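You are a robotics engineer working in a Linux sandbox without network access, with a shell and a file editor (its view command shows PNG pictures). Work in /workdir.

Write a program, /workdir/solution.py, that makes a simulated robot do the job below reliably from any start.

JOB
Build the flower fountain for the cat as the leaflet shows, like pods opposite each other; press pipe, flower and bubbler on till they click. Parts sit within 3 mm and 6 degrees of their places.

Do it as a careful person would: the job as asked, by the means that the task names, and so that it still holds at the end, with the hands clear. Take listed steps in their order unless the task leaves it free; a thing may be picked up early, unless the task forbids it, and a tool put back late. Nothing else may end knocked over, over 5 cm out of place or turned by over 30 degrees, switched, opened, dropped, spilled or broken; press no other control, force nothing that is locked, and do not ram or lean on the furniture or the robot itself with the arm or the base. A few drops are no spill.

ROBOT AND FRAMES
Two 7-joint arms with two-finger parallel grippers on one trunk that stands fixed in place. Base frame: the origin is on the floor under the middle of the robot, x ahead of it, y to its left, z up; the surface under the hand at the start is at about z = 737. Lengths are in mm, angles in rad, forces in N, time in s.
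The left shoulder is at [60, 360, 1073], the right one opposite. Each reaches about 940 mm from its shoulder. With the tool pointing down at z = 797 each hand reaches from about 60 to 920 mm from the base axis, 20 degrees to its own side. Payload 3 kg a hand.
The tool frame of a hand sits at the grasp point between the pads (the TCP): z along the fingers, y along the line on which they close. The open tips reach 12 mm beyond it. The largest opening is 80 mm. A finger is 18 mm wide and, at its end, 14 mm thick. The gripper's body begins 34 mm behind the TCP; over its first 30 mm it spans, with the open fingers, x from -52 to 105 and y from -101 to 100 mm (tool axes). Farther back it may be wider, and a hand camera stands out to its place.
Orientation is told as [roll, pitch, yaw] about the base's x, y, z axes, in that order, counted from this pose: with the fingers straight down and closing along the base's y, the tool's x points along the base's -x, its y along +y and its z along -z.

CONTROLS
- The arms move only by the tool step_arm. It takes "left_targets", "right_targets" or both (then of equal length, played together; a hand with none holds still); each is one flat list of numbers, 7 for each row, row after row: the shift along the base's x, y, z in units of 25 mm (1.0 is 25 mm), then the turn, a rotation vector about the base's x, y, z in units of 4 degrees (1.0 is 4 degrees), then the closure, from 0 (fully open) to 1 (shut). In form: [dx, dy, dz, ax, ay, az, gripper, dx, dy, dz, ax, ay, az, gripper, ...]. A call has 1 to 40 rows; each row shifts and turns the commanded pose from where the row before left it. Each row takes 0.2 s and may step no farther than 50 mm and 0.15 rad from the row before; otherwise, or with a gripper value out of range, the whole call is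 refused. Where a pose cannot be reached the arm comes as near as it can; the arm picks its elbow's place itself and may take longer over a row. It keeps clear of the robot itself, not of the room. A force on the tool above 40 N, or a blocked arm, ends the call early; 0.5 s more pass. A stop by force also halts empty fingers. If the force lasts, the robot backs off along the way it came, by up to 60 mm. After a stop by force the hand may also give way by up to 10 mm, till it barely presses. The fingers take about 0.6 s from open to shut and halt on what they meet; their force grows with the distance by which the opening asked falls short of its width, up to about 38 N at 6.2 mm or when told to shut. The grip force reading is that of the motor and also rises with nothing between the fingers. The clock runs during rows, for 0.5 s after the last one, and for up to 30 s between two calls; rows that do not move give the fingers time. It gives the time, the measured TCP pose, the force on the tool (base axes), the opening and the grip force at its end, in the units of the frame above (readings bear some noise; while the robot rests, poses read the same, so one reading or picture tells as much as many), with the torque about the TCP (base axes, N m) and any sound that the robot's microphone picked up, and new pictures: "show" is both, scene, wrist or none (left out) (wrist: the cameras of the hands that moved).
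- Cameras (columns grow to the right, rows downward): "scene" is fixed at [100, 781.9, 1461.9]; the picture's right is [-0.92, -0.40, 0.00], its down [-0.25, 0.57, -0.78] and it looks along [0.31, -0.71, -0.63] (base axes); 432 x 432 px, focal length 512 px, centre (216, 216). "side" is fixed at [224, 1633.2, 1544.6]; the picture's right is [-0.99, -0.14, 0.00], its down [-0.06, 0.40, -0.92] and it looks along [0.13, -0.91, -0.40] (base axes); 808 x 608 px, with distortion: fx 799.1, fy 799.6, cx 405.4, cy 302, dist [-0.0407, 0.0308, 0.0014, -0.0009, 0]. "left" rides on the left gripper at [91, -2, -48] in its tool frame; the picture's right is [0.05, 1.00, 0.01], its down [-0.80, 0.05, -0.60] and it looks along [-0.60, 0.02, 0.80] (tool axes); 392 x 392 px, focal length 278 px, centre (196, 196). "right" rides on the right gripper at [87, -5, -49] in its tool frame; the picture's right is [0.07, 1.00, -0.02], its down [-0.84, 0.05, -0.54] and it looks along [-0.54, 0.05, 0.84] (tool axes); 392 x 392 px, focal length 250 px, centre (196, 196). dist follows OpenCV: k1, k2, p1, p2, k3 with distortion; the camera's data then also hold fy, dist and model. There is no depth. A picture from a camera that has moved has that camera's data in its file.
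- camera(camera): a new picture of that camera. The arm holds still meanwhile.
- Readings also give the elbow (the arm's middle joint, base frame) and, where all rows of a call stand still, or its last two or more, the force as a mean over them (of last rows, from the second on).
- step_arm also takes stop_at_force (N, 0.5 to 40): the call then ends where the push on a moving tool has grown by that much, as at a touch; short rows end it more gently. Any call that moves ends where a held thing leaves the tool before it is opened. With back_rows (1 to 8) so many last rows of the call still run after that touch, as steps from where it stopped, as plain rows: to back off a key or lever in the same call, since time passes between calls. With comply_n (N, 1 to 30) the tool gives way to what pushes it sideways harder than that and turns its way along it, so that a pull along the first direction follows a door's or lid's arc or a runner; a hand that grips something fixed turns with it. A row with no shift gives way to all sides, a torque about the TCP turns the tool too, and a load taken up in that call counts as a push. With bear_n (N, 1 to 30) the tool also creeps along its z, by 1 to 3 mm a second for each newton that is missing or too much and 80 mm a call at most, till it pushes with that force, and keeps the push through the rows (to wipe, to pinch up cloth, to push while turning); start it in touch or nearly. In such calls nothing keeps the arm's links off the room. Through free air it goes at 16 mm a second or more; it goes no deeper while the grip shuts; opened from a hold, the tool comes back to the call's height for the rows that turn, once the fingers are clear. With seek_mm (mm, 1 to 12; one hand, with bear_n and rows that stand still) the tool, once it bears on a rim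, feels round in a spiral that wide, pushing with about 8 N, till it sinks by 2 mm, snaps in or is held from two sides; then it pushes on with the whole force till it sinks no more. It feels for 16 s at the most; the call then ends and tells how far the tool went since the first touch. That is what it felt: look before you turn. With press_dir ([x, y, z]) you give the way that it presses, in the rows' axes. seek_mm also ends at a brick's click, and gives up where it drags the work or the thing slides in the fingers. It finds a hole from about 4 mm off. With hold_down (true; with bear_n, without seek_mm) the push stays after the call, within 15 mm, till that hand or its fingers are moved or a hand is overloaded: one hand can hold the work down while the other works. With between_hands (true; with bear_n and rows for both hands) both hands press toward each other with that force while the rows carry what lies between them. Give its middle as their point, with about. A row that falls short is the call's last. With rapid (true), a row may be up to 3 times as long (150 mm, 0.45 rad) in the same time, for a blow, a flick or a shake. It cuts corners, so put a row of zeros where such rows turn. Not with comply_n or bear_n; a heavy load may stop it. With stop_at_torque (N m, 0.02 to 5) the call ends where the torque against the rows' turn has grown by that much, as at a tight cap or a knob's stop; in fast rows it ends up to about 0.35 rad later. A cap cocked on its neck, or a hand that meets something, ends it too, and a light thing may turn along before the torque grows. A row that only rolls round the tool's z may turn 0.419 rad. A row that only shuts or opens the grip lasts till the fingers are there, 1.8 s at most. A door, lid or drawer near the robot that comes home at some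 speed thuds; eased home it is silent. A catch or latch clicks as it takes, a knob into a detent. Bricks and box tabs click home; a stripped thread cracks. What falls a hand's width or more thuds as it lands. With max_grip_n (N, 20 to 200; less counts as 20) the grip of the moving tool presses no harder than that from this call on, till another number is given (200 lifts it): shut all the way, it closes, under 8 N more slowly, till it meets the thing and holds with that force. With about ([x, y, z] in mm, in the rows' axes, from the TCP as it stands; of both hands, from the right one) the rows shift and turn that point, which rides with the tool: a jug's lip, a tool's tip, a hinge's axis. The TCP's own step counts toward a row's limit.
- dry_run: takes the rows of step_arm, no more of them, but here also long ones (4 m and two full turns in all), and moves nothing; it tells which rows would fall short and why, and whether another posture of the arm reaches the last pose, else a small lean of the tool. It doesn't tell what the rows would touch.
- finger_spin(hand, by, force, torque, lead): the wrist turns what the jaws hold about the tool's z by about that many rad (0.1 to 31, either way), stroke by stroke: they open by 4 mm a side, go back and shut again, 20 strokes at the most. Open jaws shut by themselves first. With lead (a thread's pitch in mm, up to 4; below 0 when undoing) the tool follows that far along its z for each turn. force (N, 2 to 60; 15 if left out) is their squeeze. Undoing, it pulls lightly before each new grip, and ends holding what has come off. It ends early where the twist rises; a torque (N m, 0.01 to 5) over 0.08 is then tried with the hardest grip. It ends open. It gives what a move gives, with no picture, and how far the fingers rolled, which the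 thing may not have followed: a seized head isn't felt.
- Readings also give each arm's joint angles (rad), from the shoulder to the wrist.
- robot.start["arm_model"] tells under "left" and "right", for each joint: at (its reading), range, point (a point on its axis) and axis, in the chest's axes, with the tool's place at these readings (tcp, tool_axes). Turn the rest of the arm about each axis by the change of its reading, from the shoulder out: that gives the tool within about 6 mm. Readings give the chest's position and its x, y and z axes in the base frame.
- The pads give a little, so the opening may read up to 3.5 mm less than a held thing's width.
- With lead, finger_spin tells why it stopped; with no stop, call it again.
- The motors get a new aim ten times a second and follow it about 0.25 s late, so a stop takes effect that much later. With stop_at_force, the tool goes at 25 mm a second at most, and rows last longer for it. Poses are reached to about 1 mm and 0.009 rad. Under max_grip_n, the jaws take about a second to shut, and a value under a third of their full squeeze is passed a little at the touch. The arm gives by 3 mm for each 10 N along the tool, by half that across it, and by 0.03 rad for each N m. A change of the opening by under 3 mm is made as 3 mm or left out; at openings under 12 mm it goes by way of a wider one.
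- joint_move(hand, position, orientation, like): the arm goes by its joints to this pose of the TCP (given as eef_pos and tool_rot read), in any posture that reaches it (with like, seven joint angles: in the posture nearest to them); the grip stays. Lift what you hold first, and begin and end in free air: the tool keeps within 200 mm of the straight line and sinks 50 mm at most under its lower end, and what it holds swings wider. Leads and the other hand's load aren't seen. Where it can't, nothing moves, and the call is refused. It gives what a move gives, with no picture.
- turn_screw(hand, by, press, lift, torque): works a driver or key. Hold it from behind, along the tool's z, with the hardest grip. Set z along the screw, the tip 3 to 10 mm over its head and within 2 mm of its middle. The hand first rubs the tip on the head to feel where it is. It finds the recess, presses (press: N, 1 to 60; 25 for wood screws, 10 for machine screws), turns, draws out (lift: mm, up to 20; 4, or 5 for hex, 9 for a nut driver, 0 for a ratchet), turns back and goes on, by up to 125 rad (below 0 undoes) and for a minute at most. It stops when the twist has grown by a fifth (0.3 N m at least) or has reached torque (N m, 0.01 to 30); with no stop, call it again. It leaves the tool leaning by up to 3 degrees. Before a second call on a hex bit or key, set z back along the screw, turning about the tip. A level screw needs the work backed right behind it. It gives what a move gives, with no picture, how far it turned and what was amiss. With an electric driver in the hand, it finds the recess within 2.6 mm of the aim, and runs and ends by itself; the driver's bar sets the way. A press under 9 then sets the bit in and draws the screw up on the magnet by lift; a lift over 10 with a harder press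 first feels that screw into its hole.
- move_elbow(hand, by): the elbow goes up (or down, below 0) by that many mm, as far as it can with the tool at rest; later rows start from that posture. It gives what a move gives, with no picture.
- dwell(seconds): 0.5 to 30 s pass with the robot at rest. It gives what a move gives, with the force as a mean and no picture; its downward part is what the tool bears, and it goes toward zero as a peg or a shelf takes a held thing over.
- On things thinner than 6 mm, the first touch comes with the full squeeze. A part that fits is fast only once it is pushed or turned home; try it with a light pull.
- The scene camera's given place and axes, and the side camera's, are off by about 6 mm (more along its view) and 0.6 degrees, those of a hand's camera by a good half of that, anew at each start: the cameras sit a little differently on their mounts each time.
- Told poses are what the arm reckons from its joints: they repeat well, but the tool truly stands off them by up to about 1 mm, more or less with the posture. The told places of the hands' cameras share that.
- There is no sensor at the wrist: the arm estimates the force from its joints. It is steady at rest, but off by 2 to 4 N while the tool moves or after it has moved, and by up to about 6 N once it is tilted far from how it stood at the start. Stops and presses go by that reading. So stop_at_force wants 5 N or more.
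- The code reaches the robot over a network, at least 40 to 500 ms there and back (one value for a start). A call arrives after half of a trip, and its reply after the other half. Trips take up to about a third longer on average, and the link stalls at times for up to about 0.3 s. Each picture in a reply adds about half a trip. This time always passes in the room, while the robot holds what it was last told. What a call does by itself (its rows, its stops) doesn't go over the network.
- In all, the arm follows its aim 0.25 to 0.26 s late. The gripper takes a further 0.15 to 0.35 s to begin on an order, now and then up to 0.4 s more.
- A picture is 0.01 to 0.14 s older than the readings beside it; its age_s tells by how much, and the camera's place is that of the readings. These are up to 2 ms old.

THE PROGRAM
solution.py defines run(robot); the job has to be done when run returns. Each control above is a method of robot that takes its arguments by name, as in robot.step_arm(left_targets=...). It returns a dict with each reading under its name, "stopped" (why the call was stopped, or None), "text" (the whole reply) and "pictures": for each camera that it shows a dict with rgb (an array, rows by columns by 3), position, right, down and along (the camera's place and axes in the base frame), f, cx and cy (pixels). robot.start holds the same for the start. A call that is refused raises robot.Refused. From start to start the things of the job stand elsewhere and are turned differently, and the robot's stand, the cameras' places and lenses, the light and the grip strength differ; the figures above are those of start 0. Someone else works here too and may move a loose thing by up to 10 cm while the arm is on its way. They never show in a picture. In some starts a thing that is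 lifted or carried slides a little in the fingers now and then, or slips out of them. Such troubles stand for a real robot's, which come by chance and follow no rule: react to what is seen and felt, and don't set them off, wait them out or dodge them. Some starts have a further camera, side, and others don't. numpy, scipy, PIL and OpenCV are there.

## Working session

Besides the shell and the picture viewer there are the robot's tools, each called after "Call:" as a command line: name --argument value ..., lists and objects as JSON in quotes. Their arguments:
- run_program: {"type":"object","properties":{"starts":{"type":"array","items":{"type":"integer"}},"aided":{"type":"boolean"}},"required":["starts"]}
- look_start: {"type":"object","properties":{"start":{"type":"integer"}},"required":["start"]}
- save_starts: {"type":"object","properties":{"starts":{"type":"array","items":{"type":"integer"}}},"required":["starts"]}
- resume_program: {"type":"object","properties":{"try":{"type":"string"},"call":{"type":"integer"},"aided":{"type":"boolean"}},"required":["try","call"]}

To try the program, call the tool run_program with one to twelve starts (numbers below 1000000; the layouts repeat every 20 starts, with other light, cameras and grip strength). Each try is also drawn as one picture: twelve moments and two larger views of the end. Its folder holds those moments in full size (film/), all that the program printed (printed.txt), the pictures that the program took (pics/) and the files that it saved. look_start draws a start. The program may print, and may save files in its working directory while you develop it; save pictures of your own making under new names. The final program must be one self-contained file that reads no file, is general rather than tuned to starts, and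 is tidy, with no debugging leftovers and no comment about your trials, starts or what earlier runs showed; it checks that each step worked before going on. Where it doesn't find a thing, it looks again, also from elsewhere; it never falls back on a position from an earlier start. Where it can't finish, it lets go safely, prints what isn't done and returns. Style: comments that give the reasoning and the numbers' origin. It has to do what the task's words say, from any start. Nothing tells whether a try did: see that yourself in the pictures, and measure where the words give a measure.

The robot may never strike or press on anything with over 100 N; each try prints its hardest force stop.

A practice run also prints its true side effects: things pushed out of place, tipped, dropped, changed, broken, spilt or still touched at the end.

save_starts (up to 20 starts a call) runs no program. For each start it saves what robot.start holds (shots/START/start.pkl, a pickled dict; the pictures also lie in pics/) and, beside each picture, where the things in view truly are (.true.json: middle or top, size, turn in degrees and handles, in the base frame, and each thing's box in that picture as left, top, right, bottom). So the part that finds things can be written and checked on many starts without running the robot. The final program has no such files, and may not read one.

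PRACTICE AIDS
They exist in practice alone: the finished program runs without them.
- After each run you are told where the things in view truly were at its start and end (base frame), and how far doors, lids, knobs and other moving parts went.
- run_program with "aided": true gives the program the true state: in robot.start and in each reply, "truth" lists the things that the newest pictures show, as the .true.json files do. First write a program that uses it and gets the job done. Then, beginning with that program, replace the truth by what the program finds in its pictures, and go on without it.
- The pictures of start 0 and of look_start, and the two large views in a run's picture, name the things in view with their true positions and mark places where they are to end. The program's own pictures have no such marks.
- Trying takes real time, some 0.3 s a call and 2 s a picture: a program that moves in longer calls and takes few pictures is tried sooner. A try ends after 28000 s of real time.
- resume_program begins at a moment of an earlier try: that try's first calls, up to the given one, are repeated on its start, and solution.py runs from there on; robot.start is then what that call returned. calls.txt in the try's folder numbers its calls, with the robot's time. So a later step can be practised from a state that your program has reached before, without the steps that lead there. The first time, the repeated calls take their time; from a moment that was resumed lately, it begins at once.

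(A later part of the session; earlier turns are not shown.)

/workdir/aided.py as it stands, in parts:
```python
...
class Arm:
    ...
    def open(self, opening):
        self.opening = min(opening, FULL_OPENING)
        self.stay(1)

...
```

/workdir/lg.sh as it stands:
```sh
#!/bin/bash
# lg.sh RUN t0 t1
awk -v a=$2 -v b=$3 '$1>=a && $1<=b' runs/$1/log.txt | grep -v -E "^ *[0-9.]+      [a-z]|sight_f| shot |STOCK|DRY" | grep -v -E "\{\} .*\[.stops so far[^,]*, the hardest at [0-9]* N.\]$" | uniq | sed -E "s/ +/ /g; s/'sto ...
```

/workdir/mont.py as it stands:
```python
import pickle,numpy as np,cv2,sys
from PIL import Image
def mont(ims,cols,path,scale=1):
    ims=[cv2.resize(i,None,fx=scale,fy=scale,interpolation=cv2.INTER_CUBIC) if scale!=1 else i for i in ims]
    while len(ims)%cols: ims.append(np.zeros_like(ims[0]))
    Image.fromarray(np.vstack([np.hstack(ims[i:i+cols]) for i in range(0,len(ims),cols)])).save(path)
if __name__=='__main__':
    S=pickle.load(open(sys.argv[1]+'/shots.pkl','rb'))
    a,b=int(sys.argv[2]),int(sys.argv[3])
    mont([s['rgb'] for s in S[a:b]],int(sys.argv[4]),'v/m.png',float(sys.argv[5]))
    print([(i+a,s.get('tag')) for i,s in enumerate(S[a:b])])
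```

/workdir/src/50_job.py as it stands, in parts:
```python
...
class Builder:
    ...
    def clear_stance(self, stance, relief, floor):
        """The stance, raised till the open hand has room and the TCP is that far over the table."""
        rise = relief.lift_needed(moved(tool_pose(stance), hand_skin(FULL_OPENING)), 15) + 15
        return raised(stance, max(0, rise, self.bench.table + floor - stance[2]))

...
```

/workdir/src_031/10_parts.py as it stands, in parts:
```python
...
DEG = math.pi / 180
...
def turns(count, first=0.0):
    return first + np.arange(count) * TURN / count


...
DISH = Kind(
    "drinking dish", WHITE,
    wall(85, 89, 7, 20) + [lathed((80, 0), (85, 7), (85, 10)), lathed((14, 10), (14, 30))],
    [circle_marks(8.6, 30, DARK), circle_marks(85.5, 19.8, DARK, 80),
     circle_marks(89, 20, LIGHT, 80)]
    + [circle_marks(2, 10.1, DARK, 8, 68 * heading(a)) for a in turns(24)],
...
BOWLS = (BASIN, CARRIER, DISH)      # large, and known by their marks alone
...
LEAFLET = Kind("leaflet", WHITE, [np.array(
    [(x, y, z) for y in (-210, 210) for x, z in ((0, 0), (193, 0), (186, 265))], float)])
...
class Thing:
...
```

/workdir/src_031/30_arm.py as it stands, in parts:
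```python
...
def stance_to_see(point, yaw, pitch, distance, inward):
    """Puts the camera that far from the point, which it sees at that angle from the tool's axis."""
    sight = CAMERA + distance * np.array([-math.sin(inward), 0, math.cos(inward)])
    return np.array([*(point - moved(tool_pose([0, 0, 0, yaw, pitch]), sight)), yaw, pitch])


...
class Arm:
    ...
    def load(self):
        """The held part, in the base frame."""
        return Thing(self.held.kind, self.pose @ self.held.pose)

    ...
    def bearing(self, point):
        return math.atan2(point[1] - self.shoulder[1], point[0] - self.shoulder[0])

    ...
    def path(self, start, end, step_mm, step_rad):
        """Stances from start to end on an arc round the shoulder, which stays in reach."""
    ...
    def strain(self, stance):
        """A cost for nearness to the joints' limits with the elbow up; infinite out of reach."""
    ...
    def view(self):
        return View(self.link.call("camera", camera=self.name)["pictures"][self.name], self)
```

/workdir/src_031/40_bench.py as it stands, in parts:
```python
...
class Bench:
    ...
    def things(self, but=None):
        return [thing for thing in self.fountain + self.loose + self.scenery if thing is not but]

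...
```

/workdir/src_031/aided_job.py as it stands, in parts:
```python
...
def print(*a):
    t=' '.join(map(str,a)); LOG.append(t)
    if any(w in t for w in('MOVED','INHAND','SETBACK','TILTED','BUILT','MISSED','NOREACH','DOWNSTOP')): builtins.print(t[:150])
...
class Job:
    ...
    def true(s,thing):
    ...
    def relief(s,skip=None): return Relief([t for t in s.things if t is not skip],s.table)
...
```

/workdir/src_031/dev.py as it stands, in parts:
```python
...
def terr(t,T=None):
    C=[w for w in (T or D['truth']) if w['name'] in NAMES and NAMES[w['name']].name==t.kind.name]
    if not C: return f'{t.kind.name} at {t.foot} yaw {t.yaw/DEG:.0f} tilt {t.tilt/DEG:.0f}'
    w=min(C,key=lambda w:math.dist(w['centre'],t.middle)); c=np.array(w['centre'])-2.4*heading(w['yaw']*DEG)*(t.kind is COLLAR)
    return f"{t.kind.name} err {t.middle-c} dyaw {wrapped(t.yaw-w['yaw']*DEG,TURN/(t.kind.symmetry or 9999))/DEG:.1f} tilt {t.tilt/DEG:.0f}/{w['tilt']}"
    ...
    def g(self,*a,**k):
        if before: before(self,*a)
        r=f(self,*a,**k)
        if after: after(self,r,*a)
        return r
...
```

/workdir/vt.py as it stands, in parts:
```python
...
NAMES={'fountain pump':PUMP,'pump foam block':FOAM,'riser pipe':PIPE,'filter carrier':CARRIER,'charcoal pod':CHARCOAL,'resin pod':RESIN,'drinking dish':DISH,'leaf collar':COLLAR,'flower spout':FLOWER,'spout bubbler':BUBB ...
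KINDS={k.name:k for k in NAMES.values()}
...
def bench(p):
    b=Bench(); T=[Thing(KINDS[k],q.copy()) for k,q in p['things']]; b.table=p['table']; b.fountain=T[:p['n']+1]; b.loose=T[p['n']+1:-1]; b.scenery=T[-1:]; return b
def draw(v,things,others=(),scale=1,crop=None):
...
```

Call:
save_starts --starts '[340,341,342,343,344,345,346,347,348,349,350,351,352,353,354,355,356,357,358,359]'

```text
shots/340: start.pkl, pics/000_scene.true.json, pics/000_right.true.json, pics/000_left.true.json, pics/000_side.true.json
shots/341: start.pkl, pics/000_scene.true.json, pics/000_right.true.json, pics/000_left.true.json, pics/000_side.true.json
shots/342: start.pkl, pics/000_scene.true.json, pics/000_right.true.json, pics/000_left.true.json, pics/000_side.true.json
shots/343: start.pkl, pics/000_scene.true.json, pics/000_right.true.json, pics/000_left.true.json, pics/000_side.true.json
shots/344: start.pkl, pics/000_scene.true.json, pics/000_right.true.json, pics/000_left.true.json, pics/000_side.true.json
shots/345: start.pkl, pics/000_scene.true.json, pics/000_right.true.json, pics/000_left.true.json, pics/000_side.true.json
shots/346: start.pkl, pics/000_scene.true.json, pics/000_right.true.json, pics/000_left.true.json, pics/000_side.true.json
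shots/347: start.pkl, pics/000_scene.true.json, pics/000_right.true.json, pics/000_left.true.json, pics/000_side.true.json
shots/348: start.pkl, pics/000_scene.true.json, pics/000_right.true.json, pics/000_left.true.json, pics/000_side.true.json
shots/349: start.pkl, pics/000_scene.true.json, pics/000_right.true.json, pics/000_left.true.json, pics/000_side.true.json
shots/350: start.pkl, pics/000_scene.true.json, pics/000_right.true.json, pics/000_left.true.json, pics/000_side.true.json
shots/351: start.pkl, pics/000_scene.true.json, pics/000_right.true.json, pics/000_left.true.json, pics/000_side.true.json
shots/352: start.pkl, pics/000_scene.true.json, pics/000_right.true.json, pics/000_left.true.json, pics/000_side.true.json
shots/353: start.pkl, pics/000_scene.true.json, pics/000_right.true.json, pics/000_left.true.json, pics/000_side.true.json
shots/354: start.pkl, pics/000_scene.true.json, pics/000_right.true.json, pics/000_left.true.json, pics/000_side.true.json
shots/355: start.pkl, pics/000_scene.true.json, pics/000_right.true.json, pics/000_left.true.json, pics/000_side.true.json
shots/356: start.pkl, pics/000_scene.true.json, pics/000_right.true.json, pics/000_left.true.json, pics/000_side.true.json
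shots/357: start.pkl, pics/000_scene.true.json, pics/000_right.true.json, pics/000_left.true.json, pics/000_side.true.json
shots/358: start.pkl, pics/000_scene.true.json, pics/000_right.true.json, pics/000_left.true.json, pics/000_side.true.json
shots/359: start.pkl, pics/000_scene.true.json, pics/000_right.true.json, pics/000_left.true.json, pics/000_side.true.json
```

Call:
save_starts --starts '[360,361,362,363,364,365,366,367,368,369,370,371,372,373,374,375,376,377,378,379]'

```text
shots/360: start.pkl, pics/000_scene.true.json, pics/000_right.true.json, pics/000_left.true.json, pics/000_side.true.json
shots/361: start.pkl, pics/000_scene.true.json, pics/000_right.true.json, pics/000_left.true.json, pics/000_side.true.json
shots/362: start.pkl, pics/000_scene.true.json, pics/000_right.true.json, pics/000_left.true.json, pics/000_side.true.json
shots/363: start.pkl, pics/000_scene.true.json, pics/000_right.true.json, pics/000_left.true.json, pics/000_side.true.json
shots/364: start.pkl, pics/000_scene.true.json, pics/000_right.true.json, pics/000_left.true.json, pics/000_side.true.json
shots/365: start.pkl, pics/000_scene.true.json, pics/000_right.true.json, pics/000_left.true.json, pics/000_side.true.json
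shots/366: start.pkl, pics/000_scene.true.json, pics/000_right.true.json, pics/000_left.true.json, pics/000_side.true.json
shots/367: start.pkl, pics/000_scene.true.json, pics/000_right.true.json, pics/000_left.true.json, pics/000_side.true.json
shots/368: start.pkl, pics/000_scene.true.json, pics/000_right.true.json, pics/000_left.true.json, pics/000_side.true.json
shots/369: start.pkl, pics/000_scene.true.json, pics/000_right.true.json, pics/000_left.true.json, pics/000_side.true.json
shots/370: start.pkl, pics/000_scene.true.json, pics/000_right.true.json, pics/000_left.true.json, pics/000_side.true.json
shots/371: start.pkl, pics/000_scene.true.json, pics/000_right.true.json, pics/000_left.true.json, pics/000_side.true.json
shots/372: start.pkl, pics/000_scene.true.json, pics/000_right.true.json, pics/000_left.true.json, pics/000_side.true.json
shots/373: start.pkl, pics/000_scene.true.json, pics/000_right.true.json, pics/000_left.true.json, pics/000_side.true.json
shots/374: start.pkl, pics/000_scene.true.json, pics/000_right.true.json, pics/000_left.true.json, pics/000_side.true.json
shots/375: start.pkl, pics/000_scene.true.json, pics/000_right.true.json, pics/000_left.true.json, pics/000_side.true.json
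shots/376: start.pkl, pics/000_scene.true.json, pics/000_right.true.json, pics/000_left.true.json, pics/000_side.true.json
shots/377: start.pkl, pics/000_scene.true.json, pics/000_right.true.json, pics/000_left.true.json, pics/000_side.true.json
shots/378: start.pkl, pics/000_scene.true.json, pics/000_right.true.json, pics/000_left.true.json, pics/000_side.true.json
shots/379: start.pkl, pics/000_scene.true.json, pics/000_right.true.json, pics/000_left.true.json, pics/000_side.true.json
```

Call:
save_starts --starts '[380,381,382,383,384,385,386,387,388,389,390,391,392,393,394,395,396,397,398,399]'

```text
shots/380: start.pkl, pics/000_scene.true.json, pics/000_right.true.json, pics/000_left.true.json, pics/000_side.true.json
shots/381: start.pkl, pics/000_scene.true.json, pics/000_right.true.json, pics/000_left.true.json, pics/000_side.true.json
shots/382: start.pkl, pics/000_scene.true.json, pics/000_right.true.json, pics/000_left.true.json, pics/000_side.true.json
shots/383: start.pkl, pics/000_scene.true.json, pics/000_right.true.json, pics/000_left.true.json, pics/000_side.true.json
shots/384: start.pkl, pics/000_scene.true.json, pics/000_right.true.json, pics/000_left.true.json, pics/000_side.true.json
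shots/385: start.pkl, pics/000_scene.true.json, pics/000_right.true.json, pics/000_left.true.json, pics/000_side.true.json
shots/386: start.pkl, pics/000_scene.true.json, pics/000_right.true.json, pics/000_left.true.json, pics/000_side.true.json
shots/387: start.pkl, pics/000_scene.true.json, pics/000_right.true.json, pics/000_left.true.json, pics/000_side.true.json
shots/388: start.pkl, pics/000_scene.true.json, pics/000_right.true.json, pics/000_left.true.json, pics/000_side.true.json
shots/389: start.pkl, pics/000_scene.true.json, pics/000_right.true.json, pics/000_left.true.json, pics/000_side.true.json
shots/390: start.pkl, pics/000_scene.true.json, pics/000_right.true.json, pics/000_left.true.json, pics/000_side.true.json
shots/391: start.pkl, pics/000_scene.true.json, pics/000_right.true.json, pics/000_left.true.json, pics/000_side.true.json
shots/392: start.pkl, pics/000_scene.true.json, pics/000_right.true.json, pics/000_left.true.json, pics/000_side.true.json
shots/393: start.pkl, pics/000_scene.true.json, pics/000_right.true.json, pics/000_left.true.json, pics/000_side.true.json
shots/394: start.pkl, pics/000_scene.true.json, pics/000_right.true.json, pics/000_left.true.json, pics/000_side.true.json
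shots/395: start.pkl, pics/000_scene.true.json, pics/000_right.true.json, pics/000_left.true.json, pics/000_side.true.json
shots/396: start.pkl, pics/000_scene.true.json, pics/000_right.true.json, pics/000_left.true.json, pics/000_side.true.json
shots/397: start.pkl, pics/000_scene.true.json, pics/000_right.true.json, pics/000_left.true.json, pics/000_side.true.json
shots/398: start.pkl, pics/000_scene.true.json, pics/000_right.true.json, pics/000_left.true.json, pics/000_side.true.json
shots/399: start.pkl, pics/000_scene.true.json, pics/000_right.true.json, pics/000_left.true.json, pics/000_side.true.json
```

Call:
save_starts --starts '[400,401,402,403,404,405,406,407,408,409,410,411,412,413,414,415,416,417,418,419]'

```text
shots/400: start.pkl, pics/000_scene.true.json, pics/000_right.true.json, pics/000_left.true.json, pics/000_side.true.json
shots/401: start.pkl, pics/000_scene.true.json, pics/000_right.true.json, pics/000_left.true.json, pics/000_side.true.json
shots/402: start.pkl, pics/000_scene.true.json, pics/000_right.true.json, pics/000_left.true.json, pics/000_side.true.json
shots/403: start.pkl, pics/000_scene.true.json, pics/000_right.true.json, pics/000_left.true.json, pics/000_side.true.json
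shots/404: start.pkl, pics/000_scene.true.json, pics/000_right.true.json, pics/000_left.true.json, pics/000_side.true.json
shots/405: start.pkl, pics/000_scene.true.json, pics/000_right.true.json, pics/000_left.true.json, pics/000_side.true.json
shots/406: start.pkl, pics/000_scene.true.json, pics/000_right.true.json, pics/000_left.true.json, pics/000_side.true.json
shots/407: start.pkl, pics/000_scene.true.json, pics/000_right.true.json, pics/000_left.true.json, pics/000_side.true.json
shots/408: start.pkl, pics/000_scene.true.json, pics/000_right.true.json, pics/000_left.true.json, pics/000_side.true.json
shots/409: start.pkl, pics/000_scene.true.json, pics/000_right.true.json, pics/000_left.true.json, pics/000_side.true.json
shots/410: start.pkl, pics/000_scene.true.json, pics/000_right.true.json, pics/000_left.true.json, pics/000_side.true.json
shots/411: start.pkl, pics/000_scene.true.json, pics/000_right.true.json, pics/000_left.true.json, pics/000_side.true.json
shots/412: start.pkl, pics/000_scene.true.json, pics/000_right.true.json, pics/000_left.true.json, pics/000_side.true.json
shots/413: start.pkl, pics/000_scene.true.json, pics/000_right.true.json, pics/000_left.true.json, pics/000_side.true.json
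shots/414: start.pkl, pics/000_scene.true.json, pics/000_right.true.json, pics/000_left.true.json, pics/000_side.true.json
shots/415: start.pkl, pics/000_scene.true.json, pics/000_right.true.json, pics/000_left.true.json, pics/000_side.true.json
shots/416: start.pkl, pics/000_scene.true.json, pics/000_right.true.json, pics/000_left.true.json, pics/000_side.true.json
shots/417: start.pkl, pics/000_scene.true.json, pics/000_right.true.json, pics/000_left.true.json, pics/000_side.true.json
shots/418: start.pkl, pics/000_scene.true.json, pics/000_right.true.json, pics/000_left.true.json, pics/000_side.true.json
shots/419: start.pkl, pics/000_scene.true.json, pics/000_right.true.json, pics/000_left.true.json, pics/000_side.true.json
```

Call:
save_starts --starts '[420,421,422,423,424,425,426,427,428,429,430,431,432,433,434,435,436,437,438,439]'

```text
shots/420: start.pkl, pics/000_scene.true.json, pics/000_right.true.json, pics/000_left.true.json, pics/000_side.true.json
shots/421: start.pkl, pics/000_scene.true.json, pics/000_right.true.json, pics/000_left.true.json, pics/000_side.true.json
shots/422: start.pkl, pics/000_scene.true.json, pics/000_right.true.json, pics/000_left.true.json, pics/000_side.true.json
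shots/423: start.pkl, pics/000_scene.true.json, pics/000_right.true.json, pics/000_left.true.json, pics/000_side.true.json
shots/424: start.pkl, pics/000_scene.true.json, pics/000_right.true.json, pics/000_left.true.json, pics/000_side.true.json
shots/425: start.pkl, pics/000_scene.true.json, pics/000_right.true.json, pics/000_left.true.json, pics/000_side.true.json
shots/426: start.pkl, pics/000_scene.true.json, pics/000_right.true.json, pics/000_left.true.json, pics/000_side.true.json
shots/427: start.pkl, pics/000_scene.true.json, pics/000_right.true.json, pics/000_left.true.json, pics/000_side.true.json
shots/428: start.pkl, pics/000_scene.true.json, pics/000_right.true.json, pics/000_left.true.json, pics/000_side.true.json
shots/429: start.pkl, pics/000_scene.true.json, pics/000_right.true.json, pics/000_left.true.json, pics/000_side.true.json
shots/430: start.pkl, pics/000_scene.true.json, pics/000_right.true.json, pics/000_left.true.json, pics/000_side.true.json
shots/431: start.pkl, pics/000_scene.true.json, pics/000_right.true.json, pics/000_left.true.json, pics/000_side.true.json
shots/432: start.pkl, pics/000_scene.true.json, pics/000_right.true.json, pics/000_left.true.json, pics/000_side.true.json
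shots/433: start.pkl, pics/000_scene.true.json, pics/000_right.true.json, pics/000_left.true.json, pics/000_side.true.json
shots/434: start.pkl, pics/000_scene.true.json, pics/000_right.true.json, pics/000_left.true.json, pics/000_side.true.json
shots/435: start.pkl, pics/000_scene.true.json, pics/000_right.true.json, pics/000_left.true.json, pics/000_side.true.json
shots/436: start.pkl, pics/000_scene.true.json, pics/000_right.true.json, pics/000_left.true.json, pics/000_side.true.json
shots/437: start.pkl, pics/000_scene.true.json, pics/000_right.true.json, pics/000_left.true.json, pics/000_side.true.json
shots/438: start.pkl, pics/000_scene.true.json, pics/000_right.true.json, pics/000_left.true.json, pics/000_side.true.json
shots/439: start.pkl, pics/000_scene.true.json, pics/000_right.true.json, pics/000_left.true.json, pics/000_side.true.json
```

```bash
cd /workdir && cat shots.py | head -30; ls runs/032_start206 | head; ls runs | wc -l
```

```text
import pickle,cv2,numpy as np,glob,sys
from mont import mont
def load(run):
    S=pickle.load(open(f'runs/{run}/shots.pkl','rb'))
    for p in S:
        if 'png' in p: p['rgb']=cv2.imdecode(p.pop('png'),1)
    return S
RUNS=['011_start1']+[f'014_start{i}' for i in range(2,10)]
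calls.txt
film
film.png
log.txt
pics
printed.txt
shots.pkl
solution.py
138
```

```bash
cd /workdir && cat > lay.py <<'EOF'
import json,glob,pickle,math,os,numpy as np
from vt import NAMES,KINDS
def add(L,T):
    for w in T:
        if w['name'] in NAMES and not any(o['name']==w['name'] and math.dist(o['centre'],w['centre'])<8 for o in L): L.append(w)
def layouts():
    out=pickle.load(open('layouts.pkl','rb')) if os.path.exists('layouts.pkl') else {}
    for d in glob.glob('shots/[0-9]*'):
        s=int(d.split('/')[1]); 
        if s in out: continue
        L=[]
        for f in glob.glob(d+'/pics/*.true.json'): add(L,json.load(open(f))['things'])
        out[s]=L
    for f in sorted(glob.glob('runs/0[1-9]*/shots.pkl')):
        s=int(f.split('start')[1].split('/')[0].split('_')[0])
        if s in out: continue
        L=[]
        for p in pickle.load(open(f,'rb'))[:8]: add(L,p.get('truth',[]))
        if L: out[s]=L
    pickle.dump(out,open('layouts.pkl','wb')); return out
if __name__=='__main__':
    A=layouts(); print(len(A))
    rows=[]
    for s,L in A.items():
        for w in L:
            if 'leaflet' in w['name']: continue
            x,y,z=w['centre']; rows.append((min(math.hypot(x-60,y-360),math.hypot(x-60,y+360)),s,w['name'],x,y,z))
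    rows.sort(reverse=True)
    for r in rows[:24]: print('%.0f'%r[0],*r[1:])
    print()
    for r in rows[-14:]: print('%.0f'%r[0],*r[1:])
    print('basin'); B=[r for r in rows if 'basin' in r[2]]
    for r in B[:6]+B[-3:]: print('%.0f'%r[0],*r[1:])
    print('y',[ (r[1],r[3],r[4]) for r in sorted(rows,key=lambda r:-abs(r[4]))[:8]])
    print('x',[ (r[1],r[3],r[4]) for r in sorted(rows,key=lambda r:r[3])[:8]])
EOF
python lay.py
```

```text
272
938 386 drinking dish 992.0 254.0 763.0
938 206 drinking dish 992.0 254.0 762.0
886 386 pump foam block 944.0 418.0 762.0
886 206 pump foam block 944.0 418.0 761.0
847 428 resin pod 902.0 -272.0 752.0
847 408 resin pod 902.0 -272.0 748.0
847 388 resin pod 902.0 -272.0 742.0
847 368 resin pod 902.0 -272.0 754.0
847 348 resin pod 902.0 -272.0 756.0
847 328 resin pod 902.0 -272.0 760.0
847 308 resin pod 902.0 -272.0 753.0
847 208 resin pod 902.0 -272.0 751.0
847 188 resin pod 902.0 -272.0 757.0
847 168 resin pod 902.0 -272.0 742.0
847 148 resin pod 902.0 -272.0 755.0
847 128 resin pod 902.0 -272.0 751.0
847 28 resin pod 902.0 -272.0 743.0
847 8 resin pod 902.0 -272.0 749.0
817 427 charcoal pod 876.0 -311.0 758.0
817 107 charcoal pod 876.0 -311.0 760.0
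817 27 charcoal pod 876.0 -311.0 756.0
791 206 fountain basin 770.0 11.0 773.0
791 386 fountain basin 770.0 12.0 774.0
787 429 filter carrier 797.0 85.0 752.0

268 337 resin pod 322.0 418.0 755.0
268 317 resin pod 322.0 418.0 748.0
268 177 resin pod 322.0 418.0 761.0
268 157 resin pod 322.0 418.0 744.0
268 137 resin pod 322.0 418.0 754.0
268 117 resin pod 322.0 418.0 757.0
268 37 resin pod 322.0 418.0 752.0
268 17 resin pod 322.0 418.0 756.0
262 344 leaf collar 246.0 -176.0 741.0
262 204 leaf collar 246.0 -176.0 741.0
260 344 charcoal pod 305.0 -272.0 744.0
260 204 charcoal pod 305.0 -273.0 743.0
249 344 pump foam block 309.0 -348.0 747.0
249 204 pump foam block 309.0 -349.0 746.0
basin
791 206 fountain basin 770.0 11.0 773.0
791 386 fountain basin 770.0 12.0 774.0
747 425 fountain basin 749.0 -72.0 776.0
747 405 fountain basin 749.0 -72.0 763.0
747 385 fountain basin 749.0 -72.0 767.0
747 365 fountain basin 749.0 -72.0 774.0
515 7 fountain basin 513.0 116.0 768.0
507 344 fountain basin 504.0 -115.0 759.0
507 204 fountain basin 504.0 -115.0 759.0
y [(432, 468.0, 651.0), (412, 468.0, 651.0), (392, 468.0, 651.0), (372, 468.0, 651.0), (352, 468.0, 651.0), (332, 468.0, 651.0), (312, 468.0, 651.0), (212, 468.0, 651.0)]
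x [(344, 246.0, -176.0), (204, 246.0, -176.0), (344, 267.0, -102.0), (204, 267.0, -102.0), (344, 283.0, 180.0), (204, 283.0, 180.0), (344, 305.0, -272.0), (204, 305.0, -273.0)]
```

```bash
cd /workdir && cat > a.py <<'EOF'
from lay import *
A=layouts(); G={}
for s,L in sorted(A.items()):
    b=[w for w in L if 'basin' in w['name']]
    if not b: continue
    c=b[0]['centre']
    for k in G:
        if math.dist(k,c[:2])<4: G[k].append(s); break
    else: G[tuple(c[:2])]=[s]
for k,S in sorted(G.items(),key=lambda g:g[1][0]%20):
    lf=[w for s in S for w in A[s] if 'leaflet' in w['name']]
    P=[]
    for s in S:
        for w in A[s]:
            if 'leaflet' not in w['name'] and not any(math.dist(w['centre'][:2],p[1][:2])<5 and p[0]==w['name'] for p in P): P.append((w['name'],w['centre']))
    d=sorted((round(min(math.hypot(x-60,y-360),math.hypot(x-60,y+360))),n.split()[-1]) for n,(x,y,z) in P)
    print(S[0]%20,len(S),S[:3],k,'leaflet',lf[0]['yaw']+90 if lf else None,'n',len(P),d[:1],d[-3:])
print([w for w in A[386] if 'dish' in w['name']])
EOF
python a.py
```

```text
0 13 [0, 20, 100] (536.0, -100.0) leaflet -11.0 n 14 [(334, 'spout')] [(580, 'pump'), (600, 'dish'), (606, 'carrier')]
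1 13 [1, 21, 101] (531.0, 22.0) leaflet 1.0 n 14 [(315, 'pod')] [(505, 'collar'), (580, 'basin'), (586, 'carrier')]
2 7 [2, 22, 122] (604.0, 88.0) leaflet -2.0 n 14 [(343, 'block')] [(583, 'carrier'), (608, 'basin'), (749, 'block')]
2 2 [142, 362] (560.0, 143.0) leaflet -2.0 n 14 [(294, 'block')] [(545, 'basin'), (547, 'dish'), (688, 'block')]
2 4 [162, 322, 342] (584.0, -110.0) leaflet -2.0 n 14 [(343, 'collar')] [(581, 'basin'), (618, 'carrier'), (704, 'block')]
2 1 [422] (659.0, 133.0) leaflet None n 14 [(394, 'block')] [(634, 'carrier'), (641, 'basin'), (784, 'block')]
3 14 [3, 23, 103] (644.0, -84.0) leaflet 4.0 n 14 [(392, 'pod')] [(573, 'carrier'), (590, 'dish'), (646, 'basin')]
4 9 [4, 24, 104] (608.0, -18.0) leaflet -7.0 n 14 [(337, 'bubbler')] [(563, 'dish'), (582, 'carrier'), (646, 'basin')]
4 2 [144, 324] (704.0, -122.0) leaflet -7.0 n 14 [(425, 'collar')] [(655, 'dish'), (687, 'basin'), (708, 'carrier')]
4 2 [204, 344] (504.0, -115.0) leaflet -7.0 n 14 [(249, 'block')] [(455, 'dish'), (507, 'basin'), (528, 'carrier')]
5 15 [5, 25, 105] (749.0, -72.0) leaflet -4.0 n 14 [(458, 'pod')] [(714, 'carrier'), (725, 'dish'), (747, 'basin')]
6 10 [6, 26, 146] (564.0, 201.0) leaflet 6.0 n 14 [(279, 'pump')] [(568, 'pod'), (644, 'pipe'), (707, 'carrier')]
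6 2 [106, 346] (548.0, 43.0) leaflet 6.0 n 14 [(273, 'pump')] [(582, 'basin'), (588, 'pipe'), (625, 'carrier')]
6 2 [206, 386] (770.0, 11.0) leaflet None n 14 [(444, 'bubbler')] [(791, 'basin'), (886, 'block'), (938, 'dish')]
7 11 [7, 147, 167] (513.0, 116.0) leaflet 18.0 n 14 [(288, 'bubbler')] [(581, 'spout'), (588, 'dish'), (724, 'pod')]
7 3 [27, 107, 427] (643.0, -66.0) leaflet 18.0 n 14 [(382, 'block')] [(674, 'pipe'), (767, 'spout'), (817, 'pod')]
8 13 [8, 28, 128] (726.0, 70.0) leaflet 11.0 n 14 [(449, 'block')] [(715, 'carrier'), (726, 'basin'), (847, 'pod')]
9 14 [9, 29, 109] (688.0, -94.0) leaflet -14.0 n 14 [(341, 'spout')] [(623, 'block'), (682, 'basin'), (787, 'carrier')]
10 14 [10, 30, 110] (627.0, 112.0) leaflet -7.0 n 14 [(415, 'block')] [(619, 'basin'), (619, 'pipe'), (705, 'carrier')]
11 27 [11, 17, 31] (632.0, 23.0) leaflet 5.0 n 27 [(268, 'pod')] [(629, 'carrier'), (653, 'dish'), (664, 'basin')]
12 14 [12, 32, 112] (557.0, 172.0) leaflet 3.0 n 14 [(302, 'pod')] [(535, 'pipe'), (597, 'block'), (651, 'carrier')]
13 14 [13, 33, 113] (603.0, 114.0) leaflet 18.0 n 14 [(316, 'block')] [(635, 'pipe'), (653, 'collar'), (691, 'carrier')]
14 14 [14, 34, 114] (683.0, -84.0) leaflet -7.0 n 14 [(412, 'pod')] [(681, 'basin'), (689, 'carrier'), (719, 'pod')]
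15 12 [15, 35, 135] (735.0, 88.0) leaflet None n 14 [(410, 'spout')] [(658, 'dish'), (716, 'block'), (728, 'basin')]
16 13 [16, 36, 116] (634.0, -101.0) leaflet -9.0 n 14 [(388, 'pod')] [(684, 'pump'), (725, 'dish'), (783, 'block')]
18 13 [18, 38, 118] (667.0, -142.0) leaflet -14.0 n 14 [(378, 'pod')] [(645, 'basin'), (744, 'dish'), (750, 'pod')]
19 13 [19, 39, 119] (644.0, 31.0) leaflet 5.0 n 14 [(350, 'spout')] [(638, 'dish'), (670, 'basin'), (708, 'carrier')]
[{'name': 'drinking dish', 'centre': [992.0, 254.0, 763.0], 'size': [178.0, 178.0, 30.0], 'yaw': 75.0, 'tilt': 0, 'foot_top_z': [748.0, 778.0], 'box': [43, 383, 226, 480]}]
```

```bash
cd /workdir && cp -r src src_032 && cat > off.py <<'EOF'
from vt import *
class FR: pass
def builder(run,idx,start=386):
    r=FR(); r.start=pickle.load(open(f'shots/{start}/start.pkl','rb')); b=Builder(r)
    S=pickle.load(open(f'runs/{run}/shots.pkl','rb')); b.bench=bench(S[idx]); 
    b.bench.extent=cv2.convexHull(np.float32([w['centre'][:2] for p in S[:8] for w in p['truth'] if w['name'] in NAMES]))
    return b,S
EOF
cat > a.py <<'EOF'
from off import *
b,S=builder('032_start206',149); arm=b.arms[0]; print(arm.twist_range,arm.shoulder)
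for t in b.bench.loose+b.bench.scenery: print(t.kind.name,t.foot,t.yaw/DEG)
d=[t for t in b.bench.loose if t.kind is DISH][0]; relief=b.bench.relief()
for dist in (205,260,320):
  for pitch in (-0.2,0,0.3,0.55):
    row=[]
    for tw in turns(12):
        c=min(arm.strain(b.clear_stance(stance_to_see(d.middle,arm.bearing(d.foot)+tw,pitch,dist,np.clip(pitch,.38,.62)+a),relief,70)) for a in (0,.2)); row.append(c)
    print(dist,pitch,np.array(row))
print('max radius at rim height, by lean and twist')
for lean in (0,15,25,35,45):
    row=[]
    for tw in np.radians(range(110,260,10)):
        R=[r for r in range(700,950,2) if arm.strain(np.array([60+r,360,747+27,tw,lean*DEG]))<math.inf]
        row.append(max(R,default=0))
    print(lean,row)
EOF
python a.py; ./lg.sh 032_start206 270 520 | head -60
```

```text
[-3.64774, 2.07694] [  60.1  359.9 1073. ]
drinking dish [991.5 253.5 746.1] -0.14062084096448424
leaf collar [697.9 216.9 746.8] -34.67737847499719
flower [850.2 232.9 746.8] 10.637017472339236
bubbler [ 455.5 -160.5  746.8] 0.0
leaflet [1002.4  -90.9  746.8] -39.334489655315956
205 -0.2 [inf inf inf inf inf inf inf inf inf inf inf inf]
205 0 [inf inf inf inf inf inf inf inf inf inf inf inf]
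205 0.3 [inf inf inf inf inf inf inf inf inf inf inf inf]
205 0.55 [inf inf inf inf inf inf 2.3 inf inf inf inf inf]
260 -0.2 [inf inf inf inf inf inf inf inf inf inf inf inf]
260 0 [inf inf inf inf inf inf inf inf inf inf inf inf]
260 0.3 [inf inf inf inf inf inf inf inf inf inf inf inf]
260 0.55 [inf inf inf inf inf inf  2. inf inf inf inf inf]
320 -0.2 [0.5 2.9 inf inf inf inf inf inf inf inf inf 2.9]
320 0 [inf inf inf inf inf inf inf inf inf inf inf inf]
320 0.3 [inf inf inf inf inf inf inf inf inf inf inf inf]
320 0.55 [inf inf inf inf inf inf 2.2 inf inf inf inf inf]
max radius at rim height, by lean and twist
0 [794, 0, 0, 0, 0, 794, 794, 794, 794, 794, 794, 794, 794, 794, 794]
15 [808, 816, 0, 0, 0, 0, 840, 840, 840, 838, 834, 830, 824, 816, 808]
25 [814, 828, 0, 0, 0, 0, 864, 864, 864, 860, 854, 848, 838, 828, 814]
35 [818, 834, 0, 0, 0, 0, 880, 880, 880, 876, 870, 860, 850, 834, 818]
45 [818, 838, 0, 0, 0, 0, 888, 888, 888, 884, 878, 868, 856, 838, 818]
 295.6 ELBOW left [0.386, 0.766, -0.412, 1.539, 0.354, 0.911, 1.316] [325.9, 288.1, 1248.1] 
 295.6 SUP examine 0.97 pump err [-1.1 -1. 0.3] dyaw 0.4 tilt 0/0
 295.6 PLAN pump left cost 2.4 [763.9 332. 747.3] [-76.6 -0. ]
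 333.5 SUP sighted 0.90 basin err [-1. -0.3 -0.8] dyaw -0.5 tilt 0/0
 338.4 SUP sighted 1.00 pump err [-0.6 -1.3 -0.3] dyaw 0.4 tilt 0/0
 343.2 SUP pick_up 0.99 pump err [-0.8 -1.4 -0.6] dyaw 0.6 tilt 0/0
 347.2 left {feel} [765.0, 332.1, 770.3]  w 48.0 
 349.5 left {'max_grip_n': 200} [765.1, 332.1, 770.5]  w 34.1 
 350.8 SEAT [769. 10.8 752.8] home z 776.9
 355.8 SUP insert 0.95 basin err [-0.7 -0.1 -0.6] dyaw -0.5 tilt 0/0
 361.1 left {feel} [768.9, 11.4, 792.4]  w 34.1 
 367.1 left {feel} [769.6, 11.3, 776.5]  w 34.1 ['touch']
 386.3 SUP sighted 0.83 basin err [-1. -0.4 -0.8] dyaw -0.5 tilt 0/0
 386.3 SUP confirm 0.93 pump err [-1.3 -0.8 0. ] dyaw -0.4 tilt 0/0
 386.3 PLAN foam block right cost 2.4 [640. 12.6 746.8] [162.4 -0. ]
 401.7 SUP sighted 0.83 basin err [ 0. -0.2 0.5] dyaw -0.5 tilt 0/0
 407.9 ELBOW right [0.44, 0.632, 0.229, 1.888, -0.744, 0.572, -1.595] [280.0, -235.8, 1279.9] 
 407.9 SUP sighted 0.95 foam block err [-0.9 -0.8 0.5] dyaw 0.7 tilt 0/0
 413.8 ELBOW right [0.353, 0.808, 0.251, 1.613, -0.267, 0.754, -2.117] [318.9, -243.1, 1234.2] 
 413.8 SUP pick_up 0.95 foam block err [-1. -0.7 -0.1] dyaw 0.6 tilt 0/0
 420.7 right {feel} [639.7, 13.2, 770.5]  w 48.0 
 423.4 right {'max_grip_n': 20} [639.8, 13.1, 771.0]  w 25.7 
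 424.8 SEAT [770.9 -26. 752.8] home z 777.0
 429.1 SUP insert 0.76 basin err [-0.1 -0.2 0.2] dyaw -0.5 tilt 0/0
 434.4 right {feel} [770.8, -25.6, 792.7]  w 25.7 
 436.8 right {feel} [771.1, -25.4, 776.5]  w 25.7 ['touch']
 455.9 SUP sighted 0.75 basin err [-0.3 -0.4 0.1] dyaw -0.6 tilt 0/0
 455.9 SUP confirm 0.79 foam block err [ 0.2 -0.3 0.4] dyaw -0.8 tilt 0/0
 455.9 PLAN foam block left cost 6.7 RELAY [942.9 416.9 746.8] [-168.2 48. ]
 470.9 SUP sighted 0.95 foam block err [-0.5 -1.3 -1.4] dyaw -0.9 tilt 0/0
 475.3 SUP pick_up 0.91 foam block err [-0.5 -1. -1.7] dyaw -0.9 tilt 0/0
 482.7 left {feel} [941.5, 416.7, 762.0]  w 24.8 
 484.4 left {'max_grip_n': 20} [941.5, 416.6, 761.6]  w 13.6 
 501.6 left {feel} [628.5, 59.9, 763.2]  w 13.6 ['touch']
 504.6 PLAN foam block left cost 1.4 [630. 60. 746.8] [-90. -0.]
 507.7 SUP sighted 0.84 basin err [-1.1 -0.1 -0.9] dyaw -0.4 tilt 0/0
 512.5 SUP sighted 0.94 foam block err [-1.8 -0.3 -2.7] dyaw -1.4 tilt 0/0
 512.5 PLAN foam block left cost 1.4 [624.3 59.9 746.8] [-91.4 -0. ]
 518.0 SUP sighted 0.84 basin err [-1.1 -0.1 -1.1] dyaw -0.5 tilt 0/0
```

```bash
cd /workdir && cat > a.py <<'EOF'
from off import *
S=load('032_start206')
T=[t for p in S[:8]+S[10:18] for t in p['truth']]
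print([ (w['centre'],w['yaw']) for w in T if 'leaflet' in w['name']][:1])
for i in (8,18,20,35,38,46):
    print(i,S[i]['tag'],[terr(Thing(KINDS[k],q),T) for k,q in S[i]['things'] if KINDS[k] in BOWLS+(LEAFLET,)])
b=bench(S[46]); 
ims=[draw(view(S[i]),b.scenery+[t for t in b.things() if t.kind in BOWLS]) for i in (2,3,6,7,12,13,16,17)]
cv2.imwrite('v.png',np.vstack([np.hstack(ims[:4]),np.hstack(ims[4:])])[...,::-1])
EOF
python a.py; cat t_stock.py
```

```text
[]
8 calibrate ['basin err [  7.    1.9 -10. ] dyaw -0.4 tilt 0/0', 'filter c err [ -1.8  -0.6 -10. ] dyaw 0.1 tilt 0/0', 'drinking err [  3.2   1.6 -10. ] dyaw -0.3 tilt 0/0', 'leaflet at [1016.7  -87.2  737. ] yaw -39 tilt 0']
18 calibrate ['basin err [  5.3  -1.4 -10. ] dyaw -0.4 tilt 0/0', 'filter c err [ -1.1   0.1 -10. ] dyaw 0.0 tilt 0/0', 'drinking err [-269.1 -478.7  -10. ] dyaw 5.8 tilt 0/0', 'leaflet at [ 888.4 -264.8  737. ] yaw -32 tilt 0']
20 calibrate ['basin err [  5.3  -1.4 -10. ] dyaw -0.4 tilt 0/0', 'filter c err [ -1.1   0.1 -10. ] dyaw 0.0 tilt 0/0', 'drinking err [-269.1 -478.7  -10. ] dyaw 5.8 tilt 0/0', 'leaflet at [ 888.4 -264.8  737. ] yaw -32 tilt 0']
35 calibrate ['basin err [  5.8   3.9 -10. ] dyaw -0.2 tilt 0/0', 'filter c err [ -1.9  -0.5 -10. ] dyaw 0.1 tilt 0/0', 'drinking err [ -0.4  -0.7 -10. ] dyaw -0.2 tilt 0/0', 'leaflet at [1015.4  -87.7  737. ] yaw -39 tilt 0']
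38 calibrate ['basin err [  5.8   3.9 -10. ] dyaw -0.2 tilt 0/0', 'filter c err [ -1.9  -0.5 -10. ] dyaw 0.1 tilt 0/0', 'drinking err [ -0.4  -0.7 -10. ] dyaw -0.2 tilt 0/0', 'leaflet at [1015.4  -87.7  737. ] yaw -39 tilt 0']
46 examine ['basin err [-0.9 -0.2 -0.2] dyaw -0.4 tilt 0/0', 'filter c err [-1.5 -0.9  0.2] dyaw -0.3 tilt 0/0', 'drinking err [-1.1 -0.8 -0.4] dyaw -0.1 tilt 0/0', 'leaflet at [1002.   -90.5  746.8] yaw -39 tilt 0']
"""replay the surveys that follow a DROP"""
from vt import *
for r in [d.split('/')[1] for pre in sys.argv[1:] for d in sorted(glob.glob(f'runs/{pre}*'))]:
    S=load(r)
    L=[l for l in open(f'runs/{r}/log.txt') if ' DROP ' in l and 'PRINT' not in l]
    for l in (L if len(sys.argv[1])<4 else L[-1:]):
        t=float(l.split()[0]); kind=KINDS[l.split('DROP ')[1].split(' [')[0]]; pos=np.array(l.split('[')[1].split(']')[0].split(),float)
        P=[p for p in S if p['t']>t and p['tag']=='survey'][:8]
        V=[view(p) for p in P]; b=bench(P[0]); T=[w for p in P for w in p['truth']]; b.note_upset(Thing(kind,frame(pos))); b.extent=1
        t0=time.time(); b.find_bowls(V); b.find_small_parts(V)
        E=[min([math.dist(w['centre'],x.middle) for w in T if NAMES.get(w['name']) is kind] or [0]) for x in b.loose if x.kind is kind]
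        if len(sys.argv[1])>3 or len(b.loose)<len(b.steps_left) or max(E)>10: print(r,t,kind.name,len(b.loose),len(b.steps_left),'%.0fs'%(time.time()-t0),[terr(x,T) for x in b.loose if x.kind is kind],{(*w['centre'],w['tilt']) for w in T if NAMES.get(w['name']) is kind and w['tilt']>3},flush=True)
        else: print('.',end='',flush=True)
```

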